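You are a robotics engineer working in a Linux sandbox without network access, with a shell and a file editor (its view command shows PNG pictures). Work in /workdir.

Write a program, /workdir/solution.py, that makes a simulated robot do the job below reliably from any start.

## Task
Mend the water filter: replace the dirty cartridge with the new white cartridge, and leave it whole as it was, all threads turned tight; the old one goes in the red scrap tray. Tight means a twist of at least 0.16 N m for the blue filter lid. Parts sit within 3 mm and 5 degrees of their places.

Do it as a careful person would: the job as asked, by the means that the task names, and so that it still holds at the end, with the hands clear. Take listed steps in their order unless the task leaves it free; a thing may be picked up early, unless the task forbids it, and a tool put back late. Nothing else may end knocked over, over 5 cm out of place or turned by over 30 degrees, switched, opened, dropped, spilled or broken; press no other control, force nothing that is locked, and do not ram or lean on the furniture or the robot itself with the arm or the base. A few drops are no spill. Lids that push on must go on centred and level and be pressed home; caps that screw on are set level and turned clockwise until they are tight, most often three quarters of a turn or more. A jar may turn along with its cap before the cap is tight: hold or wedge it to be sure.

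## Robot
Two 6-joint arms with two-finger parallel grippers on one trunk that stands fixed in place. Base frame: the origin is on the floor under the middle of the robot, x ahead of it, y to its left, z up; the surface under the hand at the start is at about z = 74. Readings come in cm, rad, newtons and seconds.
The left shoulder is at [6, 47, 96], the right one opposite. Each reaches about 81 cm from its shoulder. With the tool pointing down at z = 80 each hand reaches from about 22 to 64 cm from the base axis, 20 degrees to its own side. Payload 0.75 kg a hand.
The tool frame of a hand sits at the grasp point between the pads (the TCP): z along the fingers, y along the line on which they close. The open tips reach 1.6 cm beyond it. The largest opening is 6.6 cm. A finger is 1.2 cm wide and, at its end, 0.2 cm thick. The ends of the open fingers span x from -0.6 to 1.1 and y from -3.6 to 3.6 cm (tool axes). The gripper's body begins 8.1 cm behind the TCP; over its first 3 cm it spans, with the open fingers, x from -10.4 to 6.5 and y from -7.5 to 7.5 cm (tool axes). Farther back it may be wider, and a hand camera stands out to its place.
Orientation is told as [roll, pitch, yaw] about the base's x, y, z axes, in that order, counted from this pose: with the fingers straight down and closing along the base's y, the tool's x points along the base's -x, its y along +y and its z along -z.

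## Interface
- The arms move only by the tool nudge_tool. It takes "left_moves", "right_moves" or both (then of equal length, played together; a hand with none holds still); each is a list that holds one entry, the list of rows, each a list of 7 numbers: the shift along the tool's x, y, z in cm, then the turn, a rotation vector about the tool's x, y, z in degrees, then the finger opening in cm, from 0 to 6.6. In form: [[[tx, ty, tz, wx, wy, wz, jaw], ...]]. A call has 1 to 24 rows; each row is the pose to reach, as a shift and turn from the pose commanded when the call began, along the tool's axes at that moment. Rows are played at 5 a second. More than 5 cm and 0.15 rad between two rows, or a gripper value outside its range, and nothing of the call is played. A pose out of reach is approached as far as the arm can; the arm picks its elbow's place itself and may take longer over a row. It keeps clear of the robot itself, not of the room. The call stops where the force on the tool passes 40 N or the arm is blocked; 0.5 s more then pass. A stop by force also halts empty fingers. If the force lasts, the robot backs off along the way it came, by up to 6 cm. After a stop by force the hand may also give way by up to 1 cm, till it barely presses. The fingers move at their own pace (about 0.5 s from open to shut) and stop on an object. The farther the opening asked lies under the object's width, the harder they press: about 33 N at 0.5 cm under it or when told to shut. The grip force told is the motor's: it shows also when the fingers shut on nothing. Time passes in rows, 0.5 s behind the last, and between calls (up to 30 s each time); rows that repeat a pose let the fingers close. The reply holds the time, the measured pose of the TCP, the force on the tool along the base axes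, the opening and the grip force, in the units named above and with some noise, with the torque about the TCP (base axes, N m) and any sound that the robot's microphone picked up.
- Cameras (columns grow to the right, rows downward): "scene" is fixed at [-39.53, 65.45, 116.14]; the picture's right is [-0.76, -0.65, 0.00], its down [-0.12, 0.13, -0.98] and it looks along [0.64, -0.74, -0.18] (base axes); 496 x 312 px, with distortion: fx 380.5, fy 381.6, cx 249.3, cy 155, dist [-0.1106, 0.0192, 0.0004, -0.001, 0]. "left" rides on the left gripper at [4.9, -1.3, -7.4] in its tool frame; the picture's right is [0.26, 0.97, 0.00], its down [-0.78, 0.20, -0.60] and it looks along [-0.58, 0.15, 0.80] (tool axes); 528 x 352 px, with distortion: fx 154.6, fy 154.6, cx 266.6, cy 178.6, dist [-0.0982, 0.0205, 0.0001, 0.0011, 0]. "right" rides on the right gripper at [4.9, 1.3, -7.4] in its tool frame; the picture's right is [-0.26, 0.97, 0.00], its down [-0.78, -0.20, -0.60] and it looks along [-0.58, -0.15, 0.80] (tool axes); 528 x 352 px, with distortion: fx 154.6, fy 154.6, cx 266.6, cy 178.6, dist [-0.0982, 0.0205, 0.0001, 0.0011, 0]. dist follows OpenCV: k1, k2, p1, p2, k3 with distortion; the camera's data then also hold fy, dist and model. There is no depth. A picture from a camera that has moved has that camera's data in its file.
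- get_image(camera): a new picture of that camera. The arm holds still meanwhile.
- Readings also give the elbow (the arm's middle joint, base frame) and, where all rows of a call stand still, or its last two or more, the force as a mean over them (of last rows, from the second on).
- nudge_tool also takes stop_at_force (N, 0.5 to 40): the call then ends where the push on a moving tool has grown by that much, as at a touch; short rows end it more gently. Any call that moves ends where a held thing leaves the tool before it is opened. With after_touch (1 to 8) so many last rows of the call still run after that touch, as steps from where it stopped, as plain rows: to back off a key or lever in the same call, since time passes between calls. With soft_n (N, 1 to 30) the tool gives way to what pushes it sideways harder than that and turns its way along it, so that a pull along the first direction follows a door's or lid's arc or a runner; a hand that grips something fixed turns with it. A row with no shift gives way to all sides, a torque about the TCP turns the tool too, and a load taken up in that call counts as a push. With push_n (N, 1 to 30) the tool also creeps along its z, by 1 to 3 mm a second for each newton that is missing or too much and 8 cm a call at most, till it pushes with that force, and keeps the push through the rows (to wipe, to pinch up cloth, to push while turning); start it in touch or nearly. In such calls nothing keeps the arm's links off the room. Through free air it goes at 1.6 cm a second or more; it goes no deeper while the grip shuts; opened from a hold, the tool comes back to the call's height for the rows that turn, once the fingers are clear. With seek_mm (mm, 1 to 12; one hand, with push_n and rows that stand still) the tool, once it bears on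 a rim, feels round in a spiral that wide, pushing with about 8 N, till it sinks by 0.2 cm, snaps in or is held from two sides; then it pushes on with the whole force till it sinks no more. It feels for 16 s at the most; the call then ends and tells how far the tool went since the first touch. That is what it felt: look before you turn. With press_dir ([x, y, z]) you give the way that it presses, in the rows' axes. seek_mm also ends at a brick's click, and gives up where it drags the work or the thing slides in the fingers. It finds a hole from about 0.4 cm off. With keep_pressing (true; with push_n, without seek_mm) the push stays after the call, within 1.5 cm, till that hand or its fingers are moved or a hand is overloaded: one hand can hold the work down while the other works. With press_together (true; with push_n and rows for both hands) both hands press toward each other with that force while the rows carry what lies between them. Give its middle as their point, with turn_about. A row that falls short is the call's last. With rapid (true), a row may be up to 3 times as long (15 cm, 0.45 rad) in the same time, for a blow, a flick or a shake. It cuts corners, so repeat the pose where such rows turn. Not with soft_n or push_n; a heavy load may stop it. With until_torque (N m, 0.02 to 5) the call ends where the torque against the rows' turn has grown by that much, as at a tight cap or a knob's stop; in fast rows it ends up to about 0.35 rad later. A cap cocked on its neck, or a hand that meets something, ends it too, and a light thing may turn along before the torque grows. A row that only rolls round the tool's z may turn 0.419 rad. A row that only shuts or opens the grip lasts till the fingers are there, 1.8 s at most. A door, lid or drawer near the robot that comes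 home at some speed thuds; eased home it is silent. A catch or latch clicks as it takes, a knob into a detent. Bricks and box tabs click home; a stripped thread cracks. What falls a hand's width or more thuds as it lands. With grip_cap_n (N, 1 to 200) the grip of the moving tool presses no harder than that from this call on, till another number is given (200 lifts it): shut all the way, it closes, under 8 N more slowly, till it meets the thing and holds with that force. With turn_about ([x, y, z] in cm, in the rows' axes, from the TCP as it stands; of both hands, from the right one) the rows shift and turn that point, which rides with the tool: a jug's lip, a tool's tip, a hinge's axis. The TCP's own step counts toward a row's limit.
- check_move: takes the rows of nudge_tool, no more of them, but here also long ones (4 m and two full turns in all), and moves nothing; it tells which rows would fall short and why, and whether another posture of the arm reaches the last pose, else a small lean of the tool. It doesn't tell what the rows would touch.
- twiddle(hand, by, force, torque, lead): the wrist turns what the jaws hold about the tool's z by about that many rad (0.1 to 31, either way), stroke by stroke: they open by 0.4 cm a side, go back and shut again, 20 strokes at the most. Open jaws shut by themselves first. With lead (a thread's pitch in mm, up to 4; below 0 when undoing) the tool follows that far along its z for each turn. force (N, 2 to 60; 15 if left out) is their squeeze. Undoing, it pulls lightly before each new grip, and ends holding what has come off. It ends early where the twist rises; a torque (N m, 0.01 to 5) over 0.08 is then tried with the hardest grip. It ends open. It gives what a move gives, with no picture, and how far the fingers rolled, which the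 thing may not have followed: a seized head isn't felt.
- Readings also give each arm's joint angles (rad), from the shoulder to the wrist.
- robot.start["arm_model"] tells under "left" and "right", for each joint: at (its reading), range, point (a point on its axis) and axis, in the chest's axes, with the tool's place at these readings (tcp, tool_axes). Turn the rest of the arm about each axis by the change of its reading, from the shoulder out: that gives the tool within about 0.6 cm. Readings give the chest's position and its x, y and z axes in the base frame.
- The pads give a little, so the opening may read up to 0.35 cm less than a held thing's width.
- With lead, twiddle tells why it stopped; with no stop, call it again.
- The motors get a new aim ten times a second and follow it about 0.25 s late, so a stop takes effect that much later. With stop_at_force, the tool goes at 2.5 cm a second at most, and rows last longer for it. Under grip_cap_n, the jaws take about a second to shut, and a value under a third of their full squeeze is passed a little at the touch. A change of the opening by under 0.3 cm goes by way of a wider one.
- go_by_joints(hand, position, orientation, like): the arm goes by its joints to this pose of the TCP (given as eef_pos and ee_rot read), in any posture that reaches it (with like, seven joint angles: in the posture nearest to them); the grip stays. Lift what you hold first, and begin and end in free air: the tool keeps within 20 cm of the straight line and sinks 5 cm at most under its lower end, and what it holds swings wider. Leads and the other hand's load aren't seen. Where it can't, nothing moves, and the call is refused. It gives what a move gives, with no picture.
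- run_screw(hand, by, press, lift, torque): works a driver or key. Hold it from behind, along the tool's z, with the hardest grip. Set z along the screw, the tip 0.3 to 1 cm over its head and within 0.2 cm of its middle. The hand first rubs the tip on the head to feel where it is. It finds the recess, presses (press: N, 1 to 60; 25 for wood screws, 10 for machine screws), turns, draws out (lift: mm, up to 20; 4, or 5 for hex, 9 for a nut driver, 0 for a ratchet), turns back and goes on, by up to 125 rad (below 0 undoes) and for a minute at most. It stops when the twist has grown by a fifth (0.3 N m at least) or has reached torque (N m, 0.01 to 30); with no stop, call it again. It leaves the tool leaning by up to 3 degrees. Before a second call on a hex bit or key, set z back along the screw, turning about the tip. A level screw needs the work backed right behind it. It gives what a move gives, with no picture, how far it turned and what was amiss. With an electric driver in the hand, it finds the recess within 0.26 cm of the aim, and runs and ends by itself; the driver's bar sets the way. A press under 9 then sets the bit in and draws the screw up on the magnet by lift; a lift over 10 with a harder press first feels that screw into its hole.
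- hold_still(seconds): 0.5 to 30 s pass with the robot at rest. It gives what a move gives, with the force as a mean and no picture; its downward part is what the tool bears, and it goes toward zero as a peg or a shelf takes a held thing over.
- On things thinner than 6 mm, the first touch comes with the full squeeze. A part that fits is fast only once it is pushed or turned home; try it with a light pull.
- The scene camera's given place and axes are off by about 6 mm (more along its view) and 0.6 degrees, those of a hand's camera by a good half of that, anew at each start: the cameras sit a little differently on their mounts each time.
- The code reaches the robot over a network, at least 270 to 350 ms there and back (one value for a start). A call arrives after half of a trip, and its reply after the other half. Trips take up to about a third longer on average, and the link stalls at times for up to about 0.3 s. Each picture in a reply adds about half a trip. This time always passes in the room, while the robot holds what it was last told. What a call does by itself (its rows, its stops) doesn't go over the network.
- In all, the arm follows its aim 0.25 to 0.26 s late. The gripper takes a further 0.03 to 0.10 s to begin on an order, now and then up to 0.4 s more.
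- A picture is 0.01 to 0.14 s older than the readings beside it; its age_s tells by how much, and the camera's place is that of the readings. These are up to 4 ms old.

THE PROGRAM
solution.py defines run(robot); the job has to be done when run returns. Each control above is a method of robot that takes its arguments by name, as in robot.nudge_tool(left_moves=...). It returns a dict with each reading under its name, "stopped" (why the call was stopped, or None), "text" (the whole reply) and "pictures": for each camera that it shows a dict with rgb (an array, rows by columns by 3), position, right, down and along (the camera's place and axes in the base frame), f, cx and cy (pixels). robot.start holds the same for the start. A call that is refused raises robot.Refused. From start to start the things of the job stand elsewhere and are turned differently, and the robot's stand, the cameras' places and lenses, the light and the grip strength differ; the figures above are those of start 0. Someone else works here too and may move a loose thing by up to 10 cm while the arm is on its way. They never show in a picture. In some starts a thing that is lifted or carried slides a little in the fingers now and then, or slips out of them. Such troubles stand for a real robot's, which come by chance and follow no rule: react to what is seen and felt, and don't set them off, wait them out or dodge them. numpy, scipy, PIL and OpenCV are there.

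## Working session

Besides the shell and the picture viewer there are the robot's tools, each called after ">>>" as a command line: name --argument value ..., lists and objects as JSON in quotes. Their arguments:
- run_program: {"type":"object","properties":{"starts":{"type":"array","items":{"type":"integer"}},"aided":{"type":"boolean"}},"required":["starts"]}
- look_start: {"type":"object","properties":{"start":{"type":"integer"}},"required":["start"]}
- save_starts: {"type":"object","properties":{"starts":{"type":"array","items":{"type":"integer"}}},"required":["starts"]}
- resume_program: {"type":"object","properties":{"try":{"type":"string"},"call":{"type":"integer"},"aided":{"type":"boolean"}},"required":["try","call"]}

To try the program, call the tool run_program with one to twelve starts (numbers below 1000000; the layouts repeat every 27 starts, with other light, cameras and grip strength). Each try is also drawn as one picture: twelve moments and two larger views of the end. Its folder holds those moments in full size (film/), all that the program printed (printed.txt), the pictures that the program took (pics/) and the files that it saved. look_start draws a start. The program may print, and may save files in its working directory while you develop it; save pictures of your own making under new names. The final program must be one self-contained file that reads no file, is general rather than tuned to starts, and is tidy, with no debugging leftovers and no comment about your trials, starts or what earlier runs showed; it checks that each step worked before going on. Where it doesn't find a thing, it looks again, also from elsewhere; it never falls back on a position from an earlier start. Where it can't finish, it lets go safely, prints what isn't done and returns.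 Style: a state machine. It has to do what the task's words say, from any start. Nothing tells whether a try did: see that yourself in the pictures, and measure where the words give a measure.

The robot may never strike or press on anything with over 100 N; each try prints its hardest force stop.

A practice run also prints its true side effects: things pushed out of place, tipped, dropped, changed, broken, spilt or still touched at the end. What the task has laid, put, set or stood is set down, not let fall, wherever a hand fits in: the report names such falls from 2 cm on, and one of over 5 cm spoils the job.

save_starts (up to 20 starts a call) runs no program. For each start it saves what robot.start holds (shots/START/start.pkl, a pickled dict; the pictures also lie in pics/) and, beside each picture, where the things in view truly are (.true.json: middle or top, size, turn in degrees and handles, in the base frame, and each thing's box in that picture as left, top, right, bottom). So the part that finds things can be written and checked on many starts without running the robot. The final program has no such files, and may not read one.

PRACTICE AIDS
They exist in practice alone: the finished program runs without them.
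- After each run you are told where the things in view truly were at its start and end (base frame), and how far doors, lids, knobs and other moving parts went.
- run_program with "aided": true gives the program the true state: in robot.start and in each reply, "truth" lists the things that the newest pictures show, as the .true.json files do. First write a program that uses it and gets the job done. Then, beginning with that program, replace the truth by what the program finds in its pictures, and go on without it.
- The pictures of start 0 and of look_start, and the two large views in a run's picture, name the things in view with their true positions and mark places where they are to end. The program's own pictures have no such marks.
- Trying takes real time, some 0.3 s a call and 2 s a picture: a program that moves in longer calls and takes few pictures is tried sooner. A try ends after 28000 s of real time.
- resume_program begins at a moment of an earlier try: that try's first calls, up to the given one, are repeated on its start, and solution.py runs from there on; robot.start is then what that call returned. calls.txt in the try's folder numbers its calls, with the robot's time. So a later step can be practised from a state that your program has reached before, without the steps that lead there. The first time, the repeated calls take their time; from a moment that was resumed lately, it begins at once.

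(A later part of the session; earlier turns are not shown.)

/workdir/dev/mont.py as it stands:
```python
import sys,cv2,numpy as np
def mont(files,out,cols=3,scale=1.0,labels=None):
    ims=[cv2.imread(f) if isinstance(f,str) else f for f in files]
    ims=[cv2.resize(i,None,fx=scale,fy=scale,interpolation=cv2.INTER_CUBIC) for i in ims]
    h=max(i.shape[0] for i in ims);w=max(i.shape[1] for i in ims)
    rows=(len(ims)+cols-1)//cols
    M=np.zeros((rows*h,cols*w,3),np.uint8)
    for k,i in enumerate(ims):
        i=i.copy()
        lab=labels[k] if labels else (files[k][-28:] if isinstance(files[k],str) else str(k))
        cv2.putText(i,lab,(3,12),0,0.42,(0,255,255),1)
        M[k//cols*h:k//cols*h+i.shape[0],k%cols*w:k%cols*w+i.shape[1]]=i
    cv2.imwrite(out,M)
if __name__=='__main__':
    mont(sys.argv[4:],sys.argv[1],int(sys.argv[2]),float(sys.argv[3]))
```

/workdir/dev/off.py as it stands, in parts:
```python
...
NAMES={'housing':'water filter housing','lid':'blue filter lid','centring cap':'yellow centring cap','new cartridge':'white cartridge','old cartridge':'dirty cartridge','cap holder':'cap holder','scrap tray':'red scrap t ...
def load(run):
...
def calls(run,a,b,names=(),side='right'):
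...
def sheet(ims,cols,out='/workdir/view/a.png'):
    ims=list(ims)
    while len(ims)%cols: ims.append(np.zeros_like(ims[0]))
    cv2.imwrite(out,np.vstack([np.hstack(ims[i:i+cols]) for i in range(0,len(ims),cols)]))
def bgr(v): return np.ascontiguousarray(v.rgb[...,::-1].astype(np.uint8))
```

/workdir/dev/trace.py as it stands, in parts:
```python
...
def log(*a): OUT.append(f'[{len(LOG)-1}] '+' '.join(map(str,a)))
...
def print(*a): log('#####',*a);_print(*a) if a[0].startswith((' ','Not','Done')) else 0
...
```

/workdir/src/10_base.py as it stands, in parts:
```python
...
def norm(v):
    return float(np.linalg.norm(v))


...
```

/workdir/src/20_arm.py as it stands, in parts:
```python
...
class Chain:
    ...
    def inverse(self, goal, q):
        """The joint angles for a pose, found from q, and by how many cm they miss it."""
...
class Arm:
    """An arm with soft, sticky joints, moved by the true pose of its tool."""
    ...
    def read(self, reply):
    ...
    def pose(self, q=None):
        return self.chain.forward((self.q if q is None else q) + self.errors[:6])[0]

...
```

>>> run_program --starts '[28,29,31,32,33,34,35,36]' --aided true

```text
start 28: the program ran to its end; ended at 412 s after 242 calls; force stops 0; side effects: none; picture: runs/014_start28/film.png
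truly, at the start (base frame, cm): water filter housing middle [46.2, -13.2, 80.5], turned -119.0 degrees; white cartridge middle [49.3, 3.9, 80.1], turned -66.0 degrees; blue filter lid middle [46.2, -13.2, 89.7], turned -119.0 degrees; dirty cartridge middle [46.2, -13.2, 83.7], turned -119.0 degrees; scrap tray top [39.0, -32.0, 74.4], turned -90.0 degrees; cap holder middle [30.0, 2.0, 75.1], turned -90.0 degrees; red scrap tray middle [39.0, -32.0, 75.5], turned -90.0 degrees; brown pizza box lid flap middle [40.5, 26.2, 74.1], turned to 0.0 degrees (shut 90.0, open 0.0)
truly, at the end (base frame, cm): water filter housing middle [46.0, -13.2, 80.5], turned -117.0 degrees; white cartridge middle [46.1, -13.3, 83.7], turned -75.0 degrees; yellow centring cap middle [30.1, 1.9, 76.6], turned -76.0 degrees; blue filter lid middle [34.4, -7.4, 77.8], turned -36.0 degrees; dirty cartridge middle [38.8, -32.3, 80.5], turned -133.0 degrees; scrap tray top [39.0, -32.0, 74.4], turned -90.0 degrees; brown pizza box right lid wing middle [29.2, 37.7, 74.1], turned to 0.0 degrees (shut 90.0, open 0.0); red scrap tray middle [39.0, -32.0, 75.5], turned -90.0 degrees; brown pizza box lid middle [40.5, 38.0, 74.1], turned to 0.0 degrees (shut 90.0, open 0.0); brown pizza box right back ear middle [28.2, 50.4, 74.1], turned to 0.0 degrees (shut 90.0, open 0.0); brown pizza box lid flap middle [40.5, 26.2, 74.1], turned to 0.0 degrees (shut 90.0, open 0.0); brown pizza box back wall middle [40.5, 50.3, 74.1], turned to -0.0 degrees (shut 90.0, open 0.0); cap holder middle [30.0, 1.9, 75.1], turned -90.0 degrees; brown pizza box left lid wing middle [51.8, 37.7, 74.1], turned to 0.0 degrees (shut 90.0, open 0.0); brown pizza box left back ear middle [52.8, 50.4, 74.1], turned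 to 0.0 degrees (shut 90.0, open 0.0); leaflet middle [70.2, -39.0, 87.3], turned -88.0 degrees
truly, parts that move: brown pizza box lid flap turns from 90 (shut) to 0 (open) degrees: 0 at the start, 0 to 0 on the way, 0 at the end; brown pizza box lid turns from 90 (shut) to 0 (open) degrees: 0 at the start, 0 to 0 on the way, 0 at the end; brown pizza box right lid wing turns from 90 (shut) to 0 (open) degrees: 0 at the start, 0 to 0 on the way, 0 at the end; brown pizza box left lid wing turns from 90 (shut) to 0 (open) degrees: 0 at the start, 0 to 0 on the way, 0 at the end; brown pizza box back wall turns from 90 (shut) to 0 (open) degrees: -0 at the start, -0 to -0 on the way, -0 at the end; brown pizza box left back ear turns from 90 (shut) to 0 (open) degrees: 0 at the start, 0 to 0 on the way, 0 at the end; brown pizza box left side turns from 90 (shut) to 0 (open) degrees: 0 at the start, 0 to 0 on the way, 0 at the end; brown pizza box right back ear turns from 90 (shut) to 0 (open) degrees: 0 at the start, 0 to 0 on the way, 0 at the end
  the new cartridge does not sit in its place
  the new cartridge is not to be seen
  the new cartridge is not to be seen
  the new cartridge is not to be seen
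Not done: the job stopped at the step fetch_new.

start 29: the program ran to its end; ended at 406 s after 243 calls; force stops 0; side effects: none; picture: runs/014_start29/film.png
truly, at the start (base frame, cm): water filter housing middle [47.2, -14.0, 80.5], turned -118.0 degrees; white cartridge middle [57.6, 5.9, 80.1], turned 77.0 degrees; blue filter lid middle [47.2, -14.0, 89.7], turned -118.0 degrees; dirty cartridge middle [47.2, -14.0, 83.7], turned -118.0 degrees; scrap tray top [39.0, -32.0, 74.4], turned -90.0 degrees; cap holder middle [30.0, 2.0, 75.1], turned -90.0 degrees; brown pizza box lid flap middle [40.5, 26.2, 74.1], turned to 0.0 degrees (shut 90.0, open 0.0); red scrap tray middle [39.0, -32.0, 75.5], turned -90.0 degrees
truly, at the end (base frame, cm): water filter housing middle [47.4, -13.9, 80.5], turned -117.0 degrees; white cartridge middle [53.3, 1.9, 80.1], turned 72.0 degrees; yellow centring cap middle [29.9, 1.8, 76.6], turned -74.0 degrees; blue filter lid middle [35.6, -8.1, 77.8], turned -36.0 degrees; dirty cartridge middle [38.8, -32.2, 80.5], turned -113.0 degrees; scrap tray top [39.0, -32.0, 74.4], turned -90.0 degrees; brown pizza box right lid wing middle [29.2, 37.7, 74.1], turned to 0.0 degrees (shut 90.0, open 0.0); brown pizza box lid middle [40.5, 38.1, 74.1], turned to 0.0 degrees (shut 90.0, open 0.0); brown pizza box right back ear middle [28.2, 50.4, 74.1], turned to 0.0 degrees (shut 90.0, open 0.0); brown pizza box back wall middle [40.5, 50.4, 74.1], turned to -0.0 degrees (shut 90.0, open 0.0); brown pizza box lid flap middle [40.5, 26.2, 74.1], turned to 0.0 degrees (shut 90.0, open 0.0); cap holder middle [30.0, 2.0, 75.1], turned -90.0 degrees; brown pizza box left lid wing middle [51.8,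 37.7, 74.1], turned to 0.0 degrees (shut 90.0, open 0.0); brown pizza box left back ear middle [52.8, 50.4, 74.1], turned to 0.0 degrees (shut 90.0, open 0.0); brown pizza box right side middle [28.2, 63.2, 74.1], turned to 0.0 degrees (shut 90.0, open 0.0); brown pizza box middle [40.5, 63.2, 74.1], turned -180.0 degrees
truly, parts that move: brown pizza box lid flap turns from 90 (shut) to 0 (open) degrees: 0 at the start, 0 to 0 on the way, 0 at the end; brown pizza box lid turns from 90 (shut) to 0 (open) degrees: 0 at the start, 0 to 0 on the way, 0 at the end; brown pizza box right lid wing turns from 90 (shut) to 0 (open) degrees: 0 at the start, 0 to 0 on the way, 0 at the end; brown pizza box left lid wing turns from 90 (shut) to 0 (open) degrees: 0 at the start, 0 to 0 on the way, 0 at the end; brown pizza box back wall turns from 90 (shut) to 0 (open) degrees: -0 at the start, -0 to -0 on the way, -0 at the end; brown pizza box left back ear turns from 90 (shut) to 0 (open) degrees: 0 at the start, 0 to 0 on the way, 0 at the end; brown pizza box right back ear turns from 90 (shut) to 0 (open) degrees: 0 at the start, 0 to 0 on the way, 0 at the end; brown pizza box right side turns from 90 (shut) to 0 (open) degrees: 0 at the start, 0 to 0 on the way, 0 at the end
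  the new cartridge does not stay in its place
  the new cartridge does not stay in its place
  the new cartridge does not stay in its place
Not done: the job stopped at the step fetch_new.

start 31: the program ran to its end; ended at 618 s after 382 calls; force stops 0; side effects: none; picture: runs/014_start31/film.png
truly, at the start (base frame, cm): water filter housing middle [50.2, -18.8, 80.5], turned -111.0 degrees; white cartridge middle [55.7, 5.5, 80.1], turned -85.0 degrees; blue filter lid middle [50.2, -18.8, 89.7], turned -111.0 degrees; dirty cartridge middle [50.2, -18.8, 83.7], turned -111.0 degrees; scrap tray top [44.0, -37.0, 74.4], turned -90.0 degrees; cap holder middle [35.0, -3.0, 75.1], turned -90.0 degrees; red scrap tray middle [44.0, -37.0, 75.5], turned -90.0 degrees; brown pizza box lid flap middle [45.5, 21.2, 74.1], turned to 0.0 degrees (shut 90.0, open 0.0); brown pizza box right lid wing middle [34.2, 32.7, 74.1], turned to 0.0 degrees (shut 90.0, open 0.0)
truly, at the end (base frame, cm): water filter housing middle [50.2, -18.7, 80.5], turned -111.0 degrees; white cartridge middle [50.3, -18.7, 83.7], turned -108.0 degrees; blue filter lid middle [50.2, -18.7, 89.7], turned -112.0 degrees; dirty cartridge middle [43.8, -37.2, 80.5], turned -129.0 degrees; scrap tray top [44.0, -37.0, 74.4], turned -90.0 degrees; brown pizza box right lid wing middle [34.2, 32.7, 74.1], turned to 0.0 degrees (shut 90.0, open 0.0); red scrap tray middle [44.0, -37.0, 75.5], turned -90.0 degrees; brown pizza box right back ear middle [33.2, 45.4, 74.1], turned to 0.0 degrees (shut 90.0, open 0.0); brown pizza box lid middle [45.5, 33.0, 74.1], turned to 0.0 degrees (shut 90.0, open 0.0); brown pizza box back wall middle [45.5, 45.3, 74.1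], turned to -0.0 degrees (shut 90.0, open 0.0); brown pizza box lid flap middle [45.5, 21.2, 74.1], turned to 0.0 degrees (shut 90.0, open 0.0); brown pizza box middle [45.5, 58.2, 74.1], turned 180.0 degrees; brown pizza box left lid wing middle [56.8, 32.7, 74.1], turned to 0.0 degrees (shut 90.0, open 0.0)
truly, parts that move: brown pizza box lid flap turns from 90 (shut) to 0 (open) degrees: 0 at the start, 0 to 0 on the way, 0 at the end; brown pizza box right lid wing turns from 90 (shut) to 0 (open) degrees: 0 at the start, 0 to 0 on the way, 0 at the end; brown pizza box lid turns from 90 (shut) to 0 (open) degrees: 0 at the start, 0 to 0 on the way, 0 at the end; brown pizza box left lid wing turns from 90 (shut) to 0 (open) degrees: 0 at the start, 0 to 0 on the way, 0 at the end; brown pizza box back wall turns from 90 (shut) to 0 (open) degrees: -0 at the start, -0 to -0 on the way, -0 at the end; brown pizza box right back ear turns from 90 (shut) to 0 (open) degrees: 0 at the start, 0 to 0 on the way, 0 at the end; brown pizza box left back ear turns from 90 (shut) to 0 (open) degrees: 0 at the start, 0 to 0 on the way, 0 at the end; brown pizza box left side turns from 90 (shut) to 0 (open) degrees: 0 at the start, 0 to 0 on the way, 0 at the end
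Done.

start 32: the program ran to its end; ended at 600 s after 352 calls; force stops 0; side effects: none; picture: runs/014_start32/film.png
truly, at the start (base frame, cm): water filter housing middle [46.5, -18.7, 80.5], turned -102.0 degrees; white cartridge middle [46.2, 12.1, 80.1], turned -51.0 degrees; blue filter lid middle [46.5, -18.7, 89.7], turned -102.0 degrees; dirty cartridge middle [46.5, -18.7, 83.7], turned -102.0 degrees; scrap tray top [39.0, -37.0, 74.4], turned -90.0 degrees; cap holder middle [30.0, -3.0, 75.1], turned -90.0 degrees; brown pizza box lid flap middle [40.5, 21.2, 74.1], turned to 0.0 degrees (shut 90.0, open 0.0); red scrap tray middle [39.0, -37.0, 75.5], turned -90.0 degrees; brown pizza box right lid wing middle [29.2, 32.7, 74.1], turned to 0.0 degrees (shut 90.0, open 0.0); brown pizza box lid middle [40.5, 33.0, 74.1], turned to 0.0 degrees (shut 90.0, open 0.0)
truly, at the end (base frame, cm): water filter housing middle [46.6, -18.8, 80.5], turned -101.0 degrees; white cartridge middle [46.6, -18.8, 83.7], turned -77.0 degrees; yellow centring cap middle [46.6, -18.8, 90.1], turned -99.0 degrees; blue filter lid middle [46.6, -18.8, 89.7], turned -102.0 degrees; dirty cartridge middle [38.8, -37.1, 80.5], turned -99.0 degrees; scrap tray top [39.0, -37.0, 74.4], turned -90.0 degrees; red scrap tray middle [39.0, -37.0, 75.5], turned -90.0 degrees; brown pizza box right lid wing middle [29.2, 32.7, 74.1], turned to 0.0 degrees (shut 90.0, open 0.0); brown pizza box lid middle [40.5, 33.0, 74.1], turned to 0.0 degrees (shut 90.0, open 0.0); brown pizza box back wall middle [40.5, 45.3, 74.1], turned to -0.0 degrees (shut 90.0, open 0.0); brown pizza box lid flap middle [40.5, 21.2, 74.1], turned to 0.0 degrees (shut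 90.0, open 0.0); brown pizza box left lid wing middle [51.8, 32.7, 74.1], turned to 0.0 degrees (shut 90.0, open 0.0); brown pizza box left back ear middle [52.8, 45.4, 74.1], turned to 0.0 degrees (shut 90.0, open 0.0); leaflet middle [70.0, -44.7, 87.3], turned -97.0 degrees
truly, parts that move: brown pizza box lid flap turns from 90 (shut) to 0 (open) degrees: 0 at the start, 0 to 0 on the way, 0 at the end; brown pizza box right lid wing turns from 90 (shut) to 0 (open) degrees: 0 at the start, 0 to 0 on the way, 0 at the end; brown pizza box lid turns from 90 (shut) to 0 (open) degrees: 0 at the start, 0 to 0 on the way, 0 at the end; brown pizza box left lid wing turns from 90 (shut) to 0 (open) degrees: 0 at the start, 0 to 0 on the way, 0 at the end; brown pizza box back wall turns from 90 (shut) to 0 (open) degrees: -0 at the start, -0 to -0 on the way, -0 at the end; brown pizza box right back ear turns from 90 (shut) to 0 (open) degrees: 0 at the start, 0 to 0 on the way, 0 at the end; brown pizza box left back ear turns from 90 (shut) to 0 (open) degrees: 0 at the start, 0 to 0 on the way, 0 at the end; brown pizza box left side turns from 90 (shut) to 0 (open) degrees: 0 at the start, 0 to 0 on the way, 0 at the end
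Done.

start 33: the program ran to its end; ended at 210 s after 111 calls; force stops 0; side effects: none; picture: runs/014_start33/film.png
truly, at the start (base frame, cm): water filter housing middle [37.1, -12.3, 80.5], turned -66.0 degrees; white cartridge middle [57.4, 9.9, 80.1], turned -120.0 degrees; blue filter lid middle [37.1, -12.3, 89.7], turned -66.0 degrees; dirty cartridge middle [37.1, -12.3, 83.7], turned -66.0 degrees; scrap tray top [44.0, -32.0, 74.4], turned -90.0 degrees; cap holder middle [35.0, 2.0, 75.1], turned -90.0 degrees; brown pizza box lid flap middle [45.5, 26.2, 74.1], turned to 0.0 degrees (shut 90.0, open 0.0); brown pizza box right lid wing middle [34.2, 37.7, 74.1], turned to 0.0 degrees (shut 90.0, open 0.0); red scrap tray middle [44.0, -32.0, 75.5], turned -90.0 degrees
truly, at the end (base frame, cm): water filter housing middle [36.9, -12.3, 80.5], turned -65.0 degrees; white cartridge middle [57.4, 9.9, 80.1], turned -120.0 degrees; yellow centring cap middle [36.9, -12.2, 90.1], turned -65.0 degrees; blue filter lid middle [49.1, -9.7, 77.8], turned -175.0 degrees; dirty cartridge middle [36.8, -12.3, 83.7], turned -65.0 degrees; scrap tray top [44.0, -32.0, 74.4], turned -90.0 degrees; cap holder middle [35.0, 2.0, 75.1], turned -90.0 degrees; brown pizza box lid middle [45.5, 38.0, 74.1], turned to 0.0 degrees (shut 90.0, open 0.0); red scrap tray middle [44.0, -32.0, 75.5], turned -90.0 degrees; brown pizza box back wall middle [45.5, 50.3, 74.1], turned to -0.0 degrees (shut 90.0, open 0.0); brown pizza box lid flap middle [45.5, 26.2, 74.1], turned to 0.0 degrees (shut 90.0, open 0.0); brown pizza box left lid wing middle [56.8, 37.7, 74.1], turned to 0.0 degrees (shut 90.0, open 0.0); brown pizza box left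 back ear middle [57.8, 50.4, 74.1], turned to 0.0 degrees (shut 90.0, open 0.0); brown pizza box middle [45.5, 63.2, 74.1], turned 180.0 degrees; leaflet middle [72.0, -39.5, 87.3], turned -87.0 degrees
truly, parts that move: brown pizza box lid flap turns from 90 (shut) to 0 (open) degrees: 0 at the start, 0 to 0 on the way, 0 at the end; brown pizza box right lid wing turns from 90 (shut) to 0 (open) degrees: 0 at the start, 0 to 0 on the way, 0 at the end; brown pizza box lid turns from 90 (shut) to 0 (open) degrees: 0 at the start, 0 to 0 on the way, 0 at the end; brown pizza box left lid wing turns from 90 (shut) to 0 (open) degrees: 0 at the start, 0 to 0 on the way, 0 at the end; brown pizza box back wall turns from 90 (shut) to 0 (open) degrees: -0 at the start, -0 to -0 on the way, -0 at the end; brown pizza box right back ear turns from 90 (shut) to 0 (open) degrees: 0 at the start, 0 to 0 on the way, 0 at the end; brown pizza box left back ear turns from 90 (shut) to 0 (open) degrees: 0 at the start, 0 to 0 on the way, 0 at the end; brown pizza box right side turns from 90 (shut) to 0 (open) degrees: 0 at the start, 0 to 0 on the way, 0 at the end
  the lid is not seen where it was put
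  the right hand cannot get at the lid
  the right hand cannot get at the lid
Not done: the job stopped at the step park_lid.

start 34: the program ran to its end; ended at 442 s after 225 calls; force stops 0; side effects: wf cartridge is still touched; picture: runs/014_start34/film.png
truly, at the start (base frame, cm): water filter housing middle [48.3, -12.0, 80.5], turned -98.0 degrees; white cartridge middle [58.2, 6.7, 80.1], turned -96.0 degrees; blue filter lid middle [48.3, -12.0, 89.7], turned -98.0 degrees; dirty cartridge middle [48.3, -12.0, 83.7], turned -98.0 degrees; scrap tray top [54.0, -32.0, 74.4], turned -90.0 degrees; cap holder middle [45.0, 2.0, 75.1], turned -90.0 degrees; brown pizza box lid flap middle [55.5, 26.2, 74.1], turned to 0.0 degrees (shut 90.0, open 0.0); brown pizza box right lid wing middle [44.2, 37.7, 74.1], turned to 0.0 degrees (shut 90.0, open 0.0)
truly, at the end (base frame, cm): water filter housing middle [47.6, -12.7, 80.5], turned -96.0 degrees; white cartridge middle [56.7, 7.8, 97.3], turned -96.0 degrees; yellow centring cap middle [45.1, 2.1, 76.6], turned -103.0 degrees; blue filter lid middle [37.3, -35.0, 77.8], turned -159.0 degrees; dirty cartridge middle [53.9, -32.3, 80.5], turned -119.0 degrees; scrap tray top [54.0, -32.0, 74.4], turned -90.0 degrees; cap holder middle [45.0, 1.9, 75.1], turned -90.0 degrees; brown pizza box lid flap middle [55.5, 26.2, 74.1], turned to 0.0 degrees (shut 90.0, open 0.0); red scrap tray middle [54.0, -32.0, 75.5], turned -90.0 degrees; brown pizza box lid middle [55.5, 38.0, 74.1], turned to 0.0 degrees (shut 90.0, open 0.0); brown pizza box left lid wing middle [66.8, 37.7, 74.1], turned to 0.0 degrees (shut 90.0, open 0.0)
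truly, parts that move: brown pizza box lid flap turns from 90 (shut) to 0 (open) degrees: 0 at the start, 0 to 0 on the way, 0 at the end; brown pizza box right lid wing turns from 90 (shut) to 0 (open) degrees: 0 at the start, 0 to 0 on the way, 0 at the end; brown pizza box lid turns from 90 (shut) to 0 (open) degrees: 0 at the start, 0 to 0 on the way, 0 at the end; brown pizza box left lid wing turns from 90 (shut) to 0 (open) degrees: 0 at the start, 0 to 0 on the way, 0 at the end; brown pizza box right back ear turns from 90 (shut) to 0 (open) degrees: 0 at the start, 0 to 0 on the way, 0 at the end; brown pizza box back wall turns from 90 (shut) to 0 (open) degrees: -0 at the start, -0 to -0 on the way, -0 at the end; brown pizza box right side turns from 90 (shut) to 0 (open) degrees: 0 at the start, 0 to 0 on the way, 0 at the end
  the lid does not go home
  there is no free place for the new cartridge
  there is no free place for the new cartridge
  there is no free place for the new cartridge
Not done: the job stopped at the step pass_new.

start 35: the program ran to its end; ended at 402 s after 243 calls; force stops 0; side effects: none; picture: runs/014_start35/film.png
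truly, at the start (base frame, cm): water filter housing middle [39.2, -18.1, 80.5], turned -113.0 degrees; white cartridge middle [49.7, 1.7, 80.1], turned -162.0 degrees; blue filter lid middle [39.2, -18.1, 89.7], turned -113.0 degrees; dirty cartridge middle [39.2, -18.1, 83.7], turned -113.0 degrees; scrap tray top [44.0, -37.0, 74.4], turned -90.0 degrees; cap holder middle [35.0, -3.0, 75.1], turned -90.0 degrees; brown pizza box lid flap middle [45.5, 21.2, 74.1], turned to 0.0 degrees (shut 90.0, open 0.0); red scrap tray middle [44.0, -37.0, 75.5], turned -90.0 degrees
truly, at the end (base frame, cm): water filter housing middle [38.8, -18.3, 80.5], turned -111.0 degrees; white cartridge middle [38.9, -18.4, 83.7], turned -169.0 degrees; yellow centring cap middle [34.9, -2.7, 76.6], turned -90.0 degrees; blue filter lid middle [53.8, -17.5, 77.8], turned -149.0 degrees; dirty cartridge middle [43.8, -37.5, 80.5], turned -138.0 degrees; scrap tray top [44.0, -37.0, 74.4], turned -90.0 degrees; brown pizza box right lid wing middle [34.2, 32.7, 74.1], turned to 0.0 degrees (shut 90.0, open 0.0); red scrap tray middle [44.0, -37.0, 75.5], turned -90.0 degrees; cap holder middle [35.1, -2.8, 75.1], turned -90.0 degrees; brown pizza box lid middle [45.5, 33.0, 74.1], turned to 0.0 degrees (shut 90.0, open 0.0); brown pizza box lid flap middle [45.5, 21.2, 74.1], turned to 0.0 degrees (shut 90.0, open 0.0); brown pizza box middle [45.5, 58.2, 74.1], turned 180.0 degrees; brown pizza box left lid wing middle [56.8, 32.7, 74.1], turned to 0.0 degrees (shut 90.0, open 0.0); brown pizza box left back ear middle [57.8, 45.4, 74.1], turned to 0.0 degrees (shut 90.0, open 0.0); brown pizza box left side middle [57.8, 58.2, 74.1], turned to 0.0 degrees (shut 90.0, open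 0.0)
truly, parts that move: brown pizza box lid flap turns from 90 (shut) to 0 (open) degrees: 0 at the start, 0 to 0 on the way, 0 at the end; brown pizza box right lid wing turns from 90 (shut) to 0 (open) degrees: 0 at the start, 0 to 0 on the way, 0 at the end; brown pizza box lid turns from 90 (shut) to 0 (open) degrees: 0 at the start, 0 to 0 on the way, 0 at the end; brown pizza box left lid wing turns from 90 (shut) to 0 (open) degrees: 0 at the start, 0 to 0 on the way, 0 at the end; brown pizza box back wall turns from 90 (shut) to 0 (open) degrees: -0 at the start, -0 to -0 on the way, -0 at the end; brown pizza box right back ear turns from 90 (shut) to 0 (open) degrees: 0 at the start, 0 to 0 on the way, 0 at the end; brown pizza box left back ear turns from 90 (shut) to 0 (open) degrees: 0 at the start, 0 to 0 on the way, 0 at the end; brown pizza box left side turns from 90 (shut) to 0 (open) degrees: 0 at the start, 0 to 0 on the way, 0 at the end
  the new cartridge does not sit in its place
  the new cartridge is not to be seen
  the new cartridge is not to be seen
  the new cartridge is not to be seen
Not done: the job stopped at the step fetch_new.

start 36: the program ran to its end; ended at 305 s after 171 calls; force stops 0; side effects: wf old on the floor; wf old was dropped, not set down; picture: runs/014_start36/film.png
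truly, at the start (base frame, cm): water filter housing middle [37.7, -18.8, 80.5], turned -72.0 degrees; white cartridge middle [54.2, 13.6, 80.1], turned -83.0 degrees; blue filter lid middle [37.7, -18.8, 89.7], turned -72.0 degrees; dirty cartridge middle [37.7, -18.8, 83.7], turned -72.0 degrees; scrap tray top [44.0, -37.0, 74.4], turned -90.0 degrees; cap holder middle [35.0, -3.0, 75.1], turned -90.0 degrees; brown pizza box lid flap middle [45.5, 21.2, 74.1], turned to 0.0 degrees (shut 90.0, open 0.0); brown pizza box right lid wing middle [34.2, 32.7, 74.1], turned to 0.0 degrees (shut 90.0, open 0.0); red scrap tray middle [44.0, -37.0, 75.5], turned -90.0 degrees; brown pizza box lid middle [45.5, 33.1, 74.1], turned to 0.0 degrees (shut 90.0, open 0.0)
truly, at the end (base frame, cm): water filter housing middle [37.7, -19.0, 80.5], turned -70.0 degrees; white cartridge middle [54.2, 13.6, 80.1], turned -83.0 degrees; yellow centring cap middle [34.8, -3.1, 76.6], turned -33.0 degrees; blue filter lid middle [49.0, -12.1, 77.8], turned -140.0 degrees; dirty cartridge middle [26.6, -37.8, 1.9], turned -107.0 degrees; scrap tray top [44.0, -37.0, 74.4], turned -90.0 degrees; brown pizza box right lid wing middle [34.2, 32.7, 74.1], turned to 0.0 degrees (shut 90.0, open 0.0); red scrap tray middle [44.0, -37.0, 75.5], turned -90.0 degrees; cap holder middle [35.0, -3.0, 75.1], turned -90.0 degrees; brown pizza box lid middle [45.5, 33.1, 74.1], turned to 0.0 degrees (shut 90.0, open 0.0); brown pizza box back wall middle [45.5, 45.4, 74.1], turned to -0.0 degrees (shut 90.0, open 0.0); brown pizza box lid flap middle [45.5, 21.2, 74.1], turned to 0.0 degrees (shut 90.0, open 0.0); brown pizza box left lid wing middle [56.8, 32.7, 74.1], turned to 0.0 degrees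 (shut 90.0, open 0.0); brown pizza box left back ear middle [57.8, 45.4, 74.1], turned to 0.0 degrees (shut 90.0, open 0.0); brown pizza box left side middle [57.8, 58.2, 74.1], turned to 0.0 degrees (shut 90.0, open 0.0)
truly, parts that move: brown pizza box lid flap turns from 90 (shut) to 0 (open) degrees: 0 at the start, 0 to 0 on the way, 0 at the end; brown pizza box right lid wing turns from 90 (shut) to 0 (open) degrees: 0 at the start, 0 to 0 on the way, 0 at the end; brown pizza box lid turns from 90 (shut) to 0 (open) degrees: 0 at the start, 0 to 0 on the way, 0 at the end; brown pizza box left lid wing turns from 90 (shut) to 0 (open) degrees: 0 at the start, 0 to 0 on the way, 0 at the end; brown pizza box back wall turns from 90 (shut) to 0 (open) degrees: -0 at the start, -0 to -0 on the way, -0 at the end; brown pizza box right back ear turns from 90 (shut) to 0 (open) degrees: 0 at the start, 0 to 0 on the way, 0 at the end; brown pizza box left back ear turns from 90 (shut) to 0 (open) degrees: 0 at the start, 0 to 0 on the way, 0 at the end; brown pizza box left side turns from 90 (shut) to 0 (open) degrees: 0 at the start, 0 to 0 on the way, 0 at the end
  the old cartridge does not go home
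  the old cartridge slipped out of the hand
  the old cartridge is not to be seen
Not done: the job stopped at the step scrap_old.
```

```bash
cd /workdir; cat > dev/why.sh <<'EOF'
# sh dev/why.sh run [before] [after] [count]
grep -m${4:-1} -B${2:-8} -A${3:-3} -E "#####   |Traceback" runs/$1/dev.txt | sed 's/  */ /g; s/\[ /[/g; s/ cartridge//; s/centring //' | cut -c1-170
EOF
for s in 28 29 33 35; do echo "== $s"; sh dev/why.sh 014_start$s 7 2; done; echo == 34;  sh dev/why.sh 014_start34 4 5 2; echo == 36; sh dev/why.sh 014_start36 6 9
```

```text
== 28
[183] find housing [45.91 -12.71 74. ] y64 t0.0 | err [-0.09 0.49 -0. ] y-117.0 t0 [0.81]
[186] check_hold new [46.07 -12.65 88.85] y41 t0.3 | err [-0.2 0.65 0.05] y-75.0 t0 hold [-0.42 0.01 11.48] l27.6 [0.93]
[194] lower n4 gap -0.38 r [45.42 -13.01 97.2 ] y41 l27.5 Fz3 Tz0.00 j3.78 new[45.9, -13.4, 91.9] y-75.0 t0
[199] lower n5 gap -0.43 r [45.52 -13.03 89.95] y41 l27.5 Fz3 Tz-0.02 j3.78 new[46.0, -13.4, 84.6] y-76.0 t0
[202] lower n2 gap 0.11 r [45.66 -12.92 89.03] y41 l27.8 Fz9 Tz0.02 j3.78 new[46.1, -13.3, 83.7] y-76.0 t0
[206] release n4 r [45.61 -13.01 92.72] y41 l27.5 Fz-4 Tz0.03 j6.58
[207] measure new [45.57 -13.37 77.77] y41 t2.9 | err [-0.49 0.23 0.16] y-75.0 t0 [0.63]
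[207] ##### the new does not sit in its place
[209] ##### insert_new
[209] ##### fetch_new
== 29
[199] measure new [52.92 2.04 73.91] y-43 t0.3 | err [-0.39 0.18 -0.09] y72.0 t0 [0.91]
[201] ##### fetch_new
[204] find new [52.75 1.88 74. ] y-0 t0.0 | err [-0.55 -0.02 0. ] y72.0 t0 [0.8]
[209] find new [52.74 2.04 74. ] y-0 t0.0 | err [-0.56 0.14 -0. ] y72.0 t0 [0.93]
[211] find new [52.8 1.93 74. ] y-1 t0.0 | err [-0.5 0.03 -0. ] y72.0 t0 [0.76]
[213] find new [52.74 2.03 74. ] y-0 t0.0 | err [-0.56 0.13 -0. ] y72.0 t0 [0.88]
[215] find new [52.76 1.95 74. ] y2 t0.0 | err [-0.54 0.05 -0. ] y72.0 t0 [0.76]
[215] ##### the new does not stay in its place
[217] ##### fetch_new
[220] find new [52.77 2.06 74. ] y-0 t0.0 | err [-0.53 0.16 -0. ] y72.0 t0 [0.9]
== 33
[89] roll -123 r [36.76 -12. 94.21] y158 l0.3 Fz11 Tz-0.06 j1.11 lid[36.9, -12.2, 90.6] y-23.0 t0 hou[36.9, -12.3, 80.5] y-65.0 t0
[91] measure housing [36.68 -12.09 73.67] y115 t1.2 | err [-0.12 0.11 -0.34] y-65.0 t0 [1.02]
[91] ##### park_lid
[96] check_hold lid [48.9 -7.39 75.87] y2 t1.7 | err [-0.09 0.14 0.06] y-178.0 t1 hold [-0.18 -0.05 7.42] l1.4 [0.93]
[104] lower n6 gap 0.21 r [48.85 -6.93 81.48] y3 l1.6 Fz9 Tz-0.08 j1.11 lid[49.0, -7.0, 77.9] y-177.0 t1
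[108] release n4 r [49.03 -7.1 85.19] y3 l1.5 Fz-4 Tz0.00 j6.55
[109] measure lid NOT THERE [0.22]
[109] ##### the lid is not seen where it was put
[111] ##### park_lid
[111] ##### the right hand cannot get at the lid
== 35
[190] find housing [39.37 -18.83 74. ] y70 t0.0 | err [0.57 -0.53 0. ] y-111.0 t0 [0.79]
[193] check_hold new [39.71 -18.54 89.53] y40 t1.6 | err [0.55 -0.41 0.33] y-169.0 t1 hold [-0.22 -0.12 11.07] l26.2 [0.78]
[196] lower n2 gap -0.08 r [39.23 -19.03 97.08] y40 l25.9 Fz3 Tz0.03 j3.80 new[38.8, -18.4, 91.9] y-169.0 t1
[201] lower n5 gap -0.03 r [39.25 -19.12 89.93] y40 l25.8 Fz4 Tz0.01 j3.80 new[38.8, -18.6, 84.8] y-169.0 t1
[205] lower n2 gap 0.33 r [39.27 -18.96 88.84] y40 l26.8 Fz10 Tz-0.02 j3.80 new[38.9, -18.4, 83.7] y-169.0 t0
[209] release n4 r [39.36 -18.85 92.93] y41 l26.8 Fz-6 Tz-0.03 j6.60
[210] measure new [39.05 -19.32 77.96] y40 t2.8 | err [0.26 -0.64 0.36] y-169.0 t0 [0.62]
[210] ##### the new does not sit in its place
[212] ##### insert_new
[212] ##### fetch_new
== 34
[120] measure housing [47.13 -12.78 73.77] y84 t0.6 | err [-0.44 -0.15 -0.23] y-96.0 t0 [1.01]
[120] ##### park_lid
[125] check_hold lid [36.44 -35.27 75.42] y21 t5.9 | err [-0.4 0.07 0.5 ] y-159.0 t2 hold [-0.59 -0.13 8.49] l5.5 [0.74]
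[131] lower n3 gap 0.64 r [36.9 -35.12 82.97] y21 l6.7 Fz15 Tz0.07 j1.10 lid[37.7, -34.8, 77.9] y-159.0 t2
[131] ##### the lid does not go home
[132] ##### park_lid
[135] check_hold lid [36.92 -35.23 76.19] y22 t0.8 | err [-0.54 -0.07 0.09] y-159.0 t1 hold [-0.34 -0.05 8.94] l5.8 [0.88]
[140] lower n3 gap 0.13 r [36.91 -35.09 82.92] y21 l6.8 Fz9 Tz0.06 j1.10 lid[37.7, -34.9, 77.9] y-159.0 t1
[144] release n4 r [36.59 -35.14 86.7 ] y21 l5.3 Fz-4 Tz-0.01 j6.59
[145] measure lid [36.73 -35.05 73.97] y22 t1.0 | err [-0.51 -0.04 -0.03] y-159.0 t0 [0.78]
--
[209] ##### fetch_new
[209] ##### pass_new
[214] find new [57.88 6.57 74. ] y-2 t0.0 | err [-0.32 -0.13 0. ] y-96.0 t0 [0.91]
[221] seize n6 l [57.59 6.65 85.56] y-38 l27.3 Fz0 Tz0.02 j3.78 hold [-0.3 -0.07 11.35] new[58.1, 6.6, 80.1] y-96.0 t0
[222] ##### there is no free place for the new
[223] ##### pass_new
[224] ##### there is no free place for the new
[224] ##### pass_new
[225] ##### there is no free place for the new
[225] ##### Not done: the job stopped at the step pass_new.
== 36
[135] ##### scrap_old
[139] find old [36.58 -19.06 77.6 ] y-1 t0.0 | err [-1.12 -0.06 -0. ] y-70.0 t0 [0.78]
[142] seize n2 r [36.46 -19.23 88.93] y42 l27.6 Fz4 Tz-0.05 j3.78 hold [-0.17 -0.07 11.43] old[37.7, -19.0, 83.7] y-70.0 t0
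[148] find scrap tray [42.92 -37.07 74. ] y90 t0.0 | err [-1.08 -0.07 -0. ] y-90.0 t0 [0.72, 0.72]
[151] check_hold old [43.55 -36.84 75.61] y36 t1.1 | err [-0.99 0.06 0.71] y-73.0 t1 hold [-0.69 -0.04 12.55] l29.1 [0.58, 0.55, 0.51, 0.61, 0.43, 0.59]
[155] lower n2 gap 0.77 r [42.58 -37.48 87.56] y35 l29.8 Fz10 Tz0.11 j3.74 old[44.1, -37.2, 80.5] y-73.0 t1
[155] ##### the old does not go home
[156] ##### scrap_old
[159] ##### the old slipped out of the hand
[160] TEXT ['heard: thud, thud, thud']
[161] ##### scrap_old
[164] find old NOT FOUND [0.26, 0.27, 0.27]
[167] find old NOT FOUND [0.29, 0.23, 0.22]
[169] find old NOT FOUND [0.25, 0.29, 0.33]
[171] find old NOT FOUND [0.32, 0.29, 0.34]
[171] ##### the old is not to be seen
```

```bash
cd /workdir && cat > /tmp/a.py <<'EOF'
exec(open('/workdir/dev/off.py').read())
L,J,V=calls('014_start36',142,160,['old cartridge'])
print([L[i][2].get('right_grasp_force') for i in range(142,160)], L[159][2]['stopped'])
ims=[bgr(V[i]) for i in (146,151)]
L,J,V=calls('014_start33',104,109,['lid'])
ims+=[bgr(V[109])]
L,J,V=load('014_start28');ims+=[bgr(V[207])]
sheet(ims,2)
EOF
python3 /tmp/a.py | sed 's/  */ /g; s/array//'
```

```text
142 nudge 253.8 {} (3, ([0., 0., 0., 0., 0., 0., 0.])) [ 36.46 -19.23 88.93] y42 l27.6 F[1.1, -0.2, 4.5] T-0.05 j3.78 [([37.7, -19.0, 83.7], -70.0, 0)]
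143 nudge 257.7 {} (15, ([ -5.9 , -0.64, -10.19, 0.65, -2.03, 0.4 , 0. ])) [ 36.4 -19.18 98.84] y43 l27.0 F[-0.6, 0.8, -6.2] T0.03 j3.74 [([37.7, -19.0, 91.8], -66.0, 1)]
144 nudge 258.8 {} (1, ([-0.78, -0.1 , -1.45, 0.08, 0.05, 0.07, 0. ])) [ 36.34 -19.17 100.4 ] y43 l27.0 F[-0.9, 0.3, -5.9] T0.04 j3.74 [([37.6, -19.0, 93.4], -66.0, 1)]
145 nudge 261.9 {} (11, ([ 18.77, -23.69, -8.06, 14.3 , 3.59, 23.34, 0. ])) [ 38.09 -49.04 100.2 ] y16 l27.8 F[-5.5, 1.1, -4.0] T-0.03 j3.74 [([39.5, -49.1, 93.2], -93.0, 1)]
146 get_i None {'camera': 'right'} None [ 38.09 -49.04 100.2 ] y16 l27.8 FNone T-0.03 j3.74 [([39.5, -49.2, 93.2], -93.0, 1)]
147 nudge 264.8 {} (7, ([-1.4 , 20.25, -0.82, -1.84, -1.96, 0.45, 0. ])) [ 33.1 -30.99 100.1 ] y15 l27.9 F[-3.2, -2.8, -1.6] T-0.05 j3.74 [([34.5, -31.0, 93.2], -94.0, 1)]
148 get_i None {'camera': 'right'} None [ 33.1 -30.99 100.1 ] y15 l27.9 FNone T-0.05 j3.74 [([34.5, -31.0, 93.2], -94.0, 1)]
149 nudge 267.3 {} (4, ([ -6.1 , -9.67, 4.29, -7.62, 0.98, -17.8 , 0. ])) [ 42.5 -37.03 100.07] y35 l27.3 F[-5.8, -1.4, -3.0] T0.04 j3.74 [([43.8, -37.0, 93.1], -73.0, 1)]
150 nudge 269.1 {} (5, ([ 6.21, 0.85, 10.95, -0.77, 0.49, -0.22, 0. ])) [ 43.15 -37.08 88.17] y36 l28.1 F[1.3, 0.9, 2.4] T0.10 j3.74 [([44.6, -36.8, 81.1], -73.0, 1)]
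151 get_i None {'camera': 'right'} None [ 43.15 -37.08 88.17] y36 l28.1 FNone T0.10 j3.74 [([44.6, -36.8, 81.0], -73.0, 1)]
152 nudge 271.4 {} (2, ([ 0.38, -0.11, -0.95, 0.62, -2.12, 0.23, 0. ])) [ 42.38 -37.34 87.66] y35 l29.1 F[7.6, 0.8, -2.3] T0.11 j3.74 [([43.9, -37.0, 80.6], -73.0, 2)]
153 nudge 272.5 {} (1, ([-0.05, -0.13, -0.29, 0.12, -0.04, 0.15, 0. ])) [ 42.38 -37.51 87.72] y35 l29.0 F[4.9, 1.3, -4.7] T-0.13 j3.74 [([43.9, -37.1, 80.6], -74.0, 2)]
154 nudge 273.8 {} (2, ([ 1. , 0.14, 1.32, -0.54, 1.17, -0.02, 0. ])) [ 42.52 -37.56 87.63] y35 l29.7 F[1.1, 0.7, 5.3] T0.08 j3.74 [([44.0, -37.2, 80.6], -73.0, 2)]
155 nudge 275.1 {} (2, ([ 0.31, 0.17, 0.39, -0.13, 0.54, 0.05, 0. ])) [ 42.58 -37.48 87.56] y35 l29.8 F[-0.1, -0.3, 9.8] T0.11 j3.74 [([44.1, -37.2, 80.5], -73.0, 1)]
156 nudge 278.8 {} (14, ([ -7.69, -0.9 , -13.01, 1.15, -2.11, 0.36, 0. ])) [ 42.45 -37.65 100.29] y35 l28.6 F[0.5, 0.6, -5.7] T-0.01 j3.71 [([43.7, -37.5, 93.1], -71.0, 1)]
157 nudge 280.7 {} (5, ([11.21, -7. , -5.25, 10.04, 1.59, 16.91, 0. ])) [ 37. -49.99 100.35] y15 l29.4 F[6.9, -2.1, -0.3] T-0.06 j3.67 [([38.3, -50.0, 92.7], -90.0, 1)]
158 get_i None {'camera': 'right'} None [ 37. -49.99 100.35] y15 l29.4 FNone T-0.06 j3.67 [([38.3, -50.1, 92.8], -90.0, 1)]
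159 nudge 283.6 {} (7, ([-1.1 , 20.29, 0.06, -2.55, -0.63, 0.62, 0. ])) [ 32.14 -31.52 99.82] y14 l29.1 F[0.0, 0.1, 3.3] T-0.02 j0.00 [([33.0, -30.9, 80.2], -90.0, 3)]
160 nudge 285.4 {} (3, ([0. , 0. , 0. , 0. , 0. , 0. , 6.6])) [ 32.12 -31.37 99.78] y15 l29.1 F[0.0, 0.9, 3.5] T-0.07 j6.54 [([26.6, -37.8, 1.9], -107.0, 90)]
[21.6, 22.5, 21.8, 22.3, None, 21.7, None, 21.6, 22.3, None, 21.9, 22.3, 21.7, 21.9, 22.1, 22.1, None, 17.4] None
104 nudge 198.1 {} (1, ([ 0.01, -0.14, 0.34, 0.31, 0.07, -0.01, 0. ])) [48.85 -6.93 81.48] y3 l1.6 F[-5.0, -1.9, 9.1] T-0.08 j1.11 [([49.0, -7.0, 77.9], -177.0, 1)]
105 nudge 199.1 {} (1, ([-0.01, 0. , -0.4 , 0. , 0. , 0. , 0. ])) [48.85 -6.93 81.43] y3 l1.6 F[0.5, 2.2, 8.2] T-0.07 j1.11 [([49.0, -7.1, 77.9], -177.0, 1)]
106 nudge 200.8 {} (3, ([0. , 0. , 0. , 0. , 0. , 0. , 2.7])) [48.88 -6.97 81.41] y3 l1.6 F[2.0, 4.1, 7.8] T-0.02 j2.66 [([49.1, -7.6, 77.8], -176.0, 0)]
107 nudge 202.4 {} (4, ([-0.46, 0.04, -4.92, -0.61, -0.76, 0.21, 6.6 ])) [48.55 -7.59 82.97] y4 l1.5 F[-2.5, -1.2, -5.0] T0.05 j6.55 [([49.1, -9.7, 77.8], -175.0, 0)]
108 nudge 203.8 {} (3, ([-0.42, 0.5 , -2.33, -1.81, -1.77, 0.39, 6.6 ])) [49.03 -7.1 85.19] y3 l1.5 F[-1.9, -2.6, -4.2] T0.00 j6.55 [([49.1, -9.7, 77.8], -175.0, 0)]
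109 get_i None {'camera': 'right'} None [49.03 -7.1 85.19] y3 l1.5 FNone T0.00 j6.55 [([49.1, -9.7, 77.8], -175.0, 0)]
```

View /workdir/view/a.png

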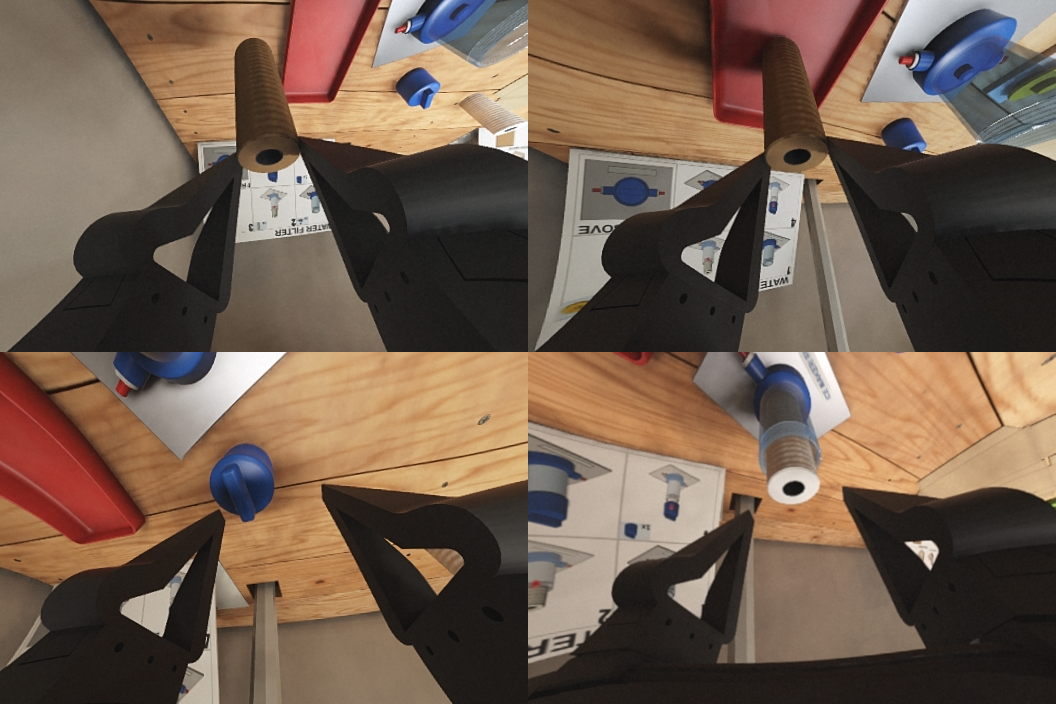

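```bash
cd /workdir && cat > dev/slides.py <<'EOF'
exec(open('/workdir/dev/off.py').read())
import os
for run in sys.argv[1:]:
    L=pickle.load(open(f'{run}/log.pkl','rb'));rob=types.SimpleNamespace(start=L[0][2]);A={s:Arm(rob,s) for s in('right','left')}
    last={};out=[];prev={};gf=[]
    for i,(n,k,o,s) in enumerate(L):
        if not s or 'clock' not in o: continue
        tr={t['name']:t for t in o.get('truth',[])}
        held=[s[x][1] for x in s]
        for nm,full in NAMES.items():
            if full in tr:
                c=np.array(tr[full]['centre'])
                if nm in prev and nm not in held and 'housing' not in held and norm(c-prev[nm][0])>1.5: out.append(f'  MOVED {nm} [{prev[nm][1]}-{i}] {prev[nm][0]}->{c} y{tr[full]["yaw"]}')
                prev[nm]=c,i
        for side,a in A.items():
            a.errors=s[side][0];l=s[side][1]
            if not l or NAMES[l] not in tr: last.pop(side,None);continue
            a.read(o);P=a.pose();t=tr[NAMES[l]];rel=P.inverse()(t['centre']);gf.append(o[side+'_grasp_force'])
            if side in last:
                r0,t0,P0,tl=last[side]
                if norm(rel-r0)>.3: out.append(f'  [{i}] {l} slid {(rel-r0)@P.rot.T} tilt {tl}->{t["tilt"]} t+{o["clock"]-t0:.0f}s move {P.p-P0.p} Fz{a.push} j{a.opening}')
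                last[side]=rel,t0,P,t['tilt']
            else:
                po=L[i-1][2];a.read(po);pt={t['name']:t for t in po['truth']}.get(NAMES[l])
                if pt and norm(rel-a.pose().inverse()(pt['centre']))>.3: out.append(f'  [{i}] {l} slid at first {(rel-a.pose().inverse()(pt["centre"]))@P.rot.T} tilt {t["tilt"]} move {P.p-a.pose().p} {list(k)[1:]}')
                last[side]=rel,po['clock'],P,t['tilt']
    print(os.path.basename(run),'grip %.0f'%np.median(gf));[print(x) for x in out if 'push_n' not in x]
EOF
python3 dev/slides.py runs/013* runs/014* | sed 's/  */ /g'; du -sh runs; df -h /workdir | tail -1
```

```text
013_start11 grip 26
 [90] lid slid [-0.43 -0.13 -0.11] tilt 1->1 t+11s move [-12.63 -1.52 0.11] Fz1.5 j1.09
 MOVED lid [99-100] [ 28.9 -11.7 78.2]->[ 30.4 -11.4 77.8] y-85.0
 [137] old cartridge slid [-0.23 -0.35 -0.12] tilt 1->1 t+11s move [-7.96 17.16 -0.65] Fz-2.5 j3.75
 [139] old cartridge slid [0.16 0.2 0.19] tilt 1->0 t+14s move [10.29 -4.41 -0.09] Fz-2.3 j3.75
 [163] new cartridge slid [-0.07 -0.3 -0.11] tilt 1->1 t+9s move [-12.07 13.8 0.62] Fz-2.8 j3.81
 [235] lid slid [-0.27 0.18 0.19] tilt 0->0 t+7s move [12.61 -2.6 0.31] Fz-4.0 j1.09
 [239] lid slid [0.38 0.42 0.02] tilt 0->0 t+12s move [ 4.87 -6.04 -0.52] Fz3.2 j1.09
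 MOVED lid [261-262] [43. -9.7 90.5]->[41.5 -9.9 90.9] y101.0
013_start14 grip 28
013_start3 grip 32
 [92] lid slid [-0.51 -0.14 0.02] tilt 1->0 t+12s move [13.02 -1.62 0.09] Fz-4.3 j1.08
 MOVED lid [226-228] [ 44.9 -21.1 77.8]->[ 51.1 -26.9 77.8] y-161.0
 [242] lid slid [-0.04 -0. -0.67] tilt 0->1 t+6s move [-19.32 3.35 1.57] Fz1.9 j1.08
 [247] lid slid [-0.06 0.3 -0.04] tilt 2->2 t+13s move [ 2.82 -9.59 -0.36] Fz2.8 j1.08
014_start28 grip 33
 [148] old cartridge slid [-0.27 0.24 0.07] tilt 0->1 t+8s move [ -9.24 -31.7 1.03] Fz1.1 j3.78
 [179] new cartridge slid [-0.28 0.15 0.03] tilt 1->2 t+8s move [ -1.36 -29.25 -0.12] Fz1.9 j3.78
014_start29 grip 33
 [103] lid slid [-0.06 -0.38 0.06] tilt 1->2 t+10s move [-11.5 5.75 -0.26] Fz-0.1 j1.08
014_start31 grip 33
 [291] lid slid [ 0.48 -0.26 -0.01] tilt 0->1 t+10s move [ 12.06 -11.91 0.01] Fz-3.9 j1.09
014_start32 grip 28
 [113] centring cap slid [ 0.14 -0.28 0.13] tilt 0->1 t+5s move [-16.19 14.57 0.66] Fz-1.3 j1.23
 [265] lid slid [-0.03 0.52 0.03] tilt 0->1 t+8s move [13.23 -8.19 0.27] Fz-4.8 j1.08
 [270] lid slid [ 0.48 -0.06 0.06] tilt 0->1 t+15s move [ 1.19 -9.02 -0.96] Fz2.1 j1.08
014_start33 grip 23
 [93] lid slid [ 0.41 -0.25 0.06] tilt 0->1 t+14s move [8.7 1.95 0.44] Fz-4.9 j1.11
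 MOVED lid [106-107] [49.1 -7.6 77.8]->[49.1 -9.7 77.8] y-175.0
014_start34 grip 32
 [123] lid slid [ 0.25 0.42 -1.39] tilt 0->2 t+21s move [-10.1 -22.04 -0.21] Fz0.4 j1.1
 [154] centring cap slid [ 0.02 -0.14 -0.45] tilt 1->0 t+4s move [-2.54 9.35 0.65] Fz-2.1 j1.24
014_start35 grip 21
 [99] lid slid [-0.87 -0.15 0.12] tilt 1->1 t+11s move [12.43 -0.41 0.58] Fz-5.8 j1.1
 [153] old cartridge slid [-0.08 -0.24 -0.22] tilt 1->0 t+12s move [-4.59 18.4 0.23] Fz-3.9 j3.82
 [188] new cartridge slid [-0.02 -0.32 -0.23] tilt 2->2 t+11s move [-11.8 14.54 0.25] Fz-2.5 j3.8
014_start36 grip 22
 [92] lid slid [ 1.24 0.69 -0.08] tilt 1->0 t+12s move [10.2 5.88 0.18] Fz-5.4 j1.12
 [143] old cartridge slid at first [ 0.1 -0.01 -1.8 ] tilt 1 move [-0.06 0.04 9.91] []
 [145] old cartridge slid [ 0.12 0.29 -0.01] tilt 1->1 t+8s move [ 1.76 -29.87 -0.2 ] Fz-4.0 j3.74
 [149] old cartridge slid [ 0.02 -0.37 -0.06] tilt 1->1 t+14s move [ 9.4 -6.04 -0.03] Fz-3.0 j3.74
 [157] old cartridge slid [-0.02 0.26 -0.48] tilt 1->1 t+27s move [ -5.46 -12.35 0.06] Fz-0.3 j3.67
 [159] old cartridge slid [ -0.4 0.65 -11.96] tilt 1->3 t+30s move [-4.85 18.47 -0.53] Fz3.3 j0.0
 MOVED old cartridge [159-160] [ 33. -30.9 80.2]->[ 26.6 -37.8 1.9] y-107.0
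1.1G	runs
/dev/vda        252G  2.5G   79G   4% /
```

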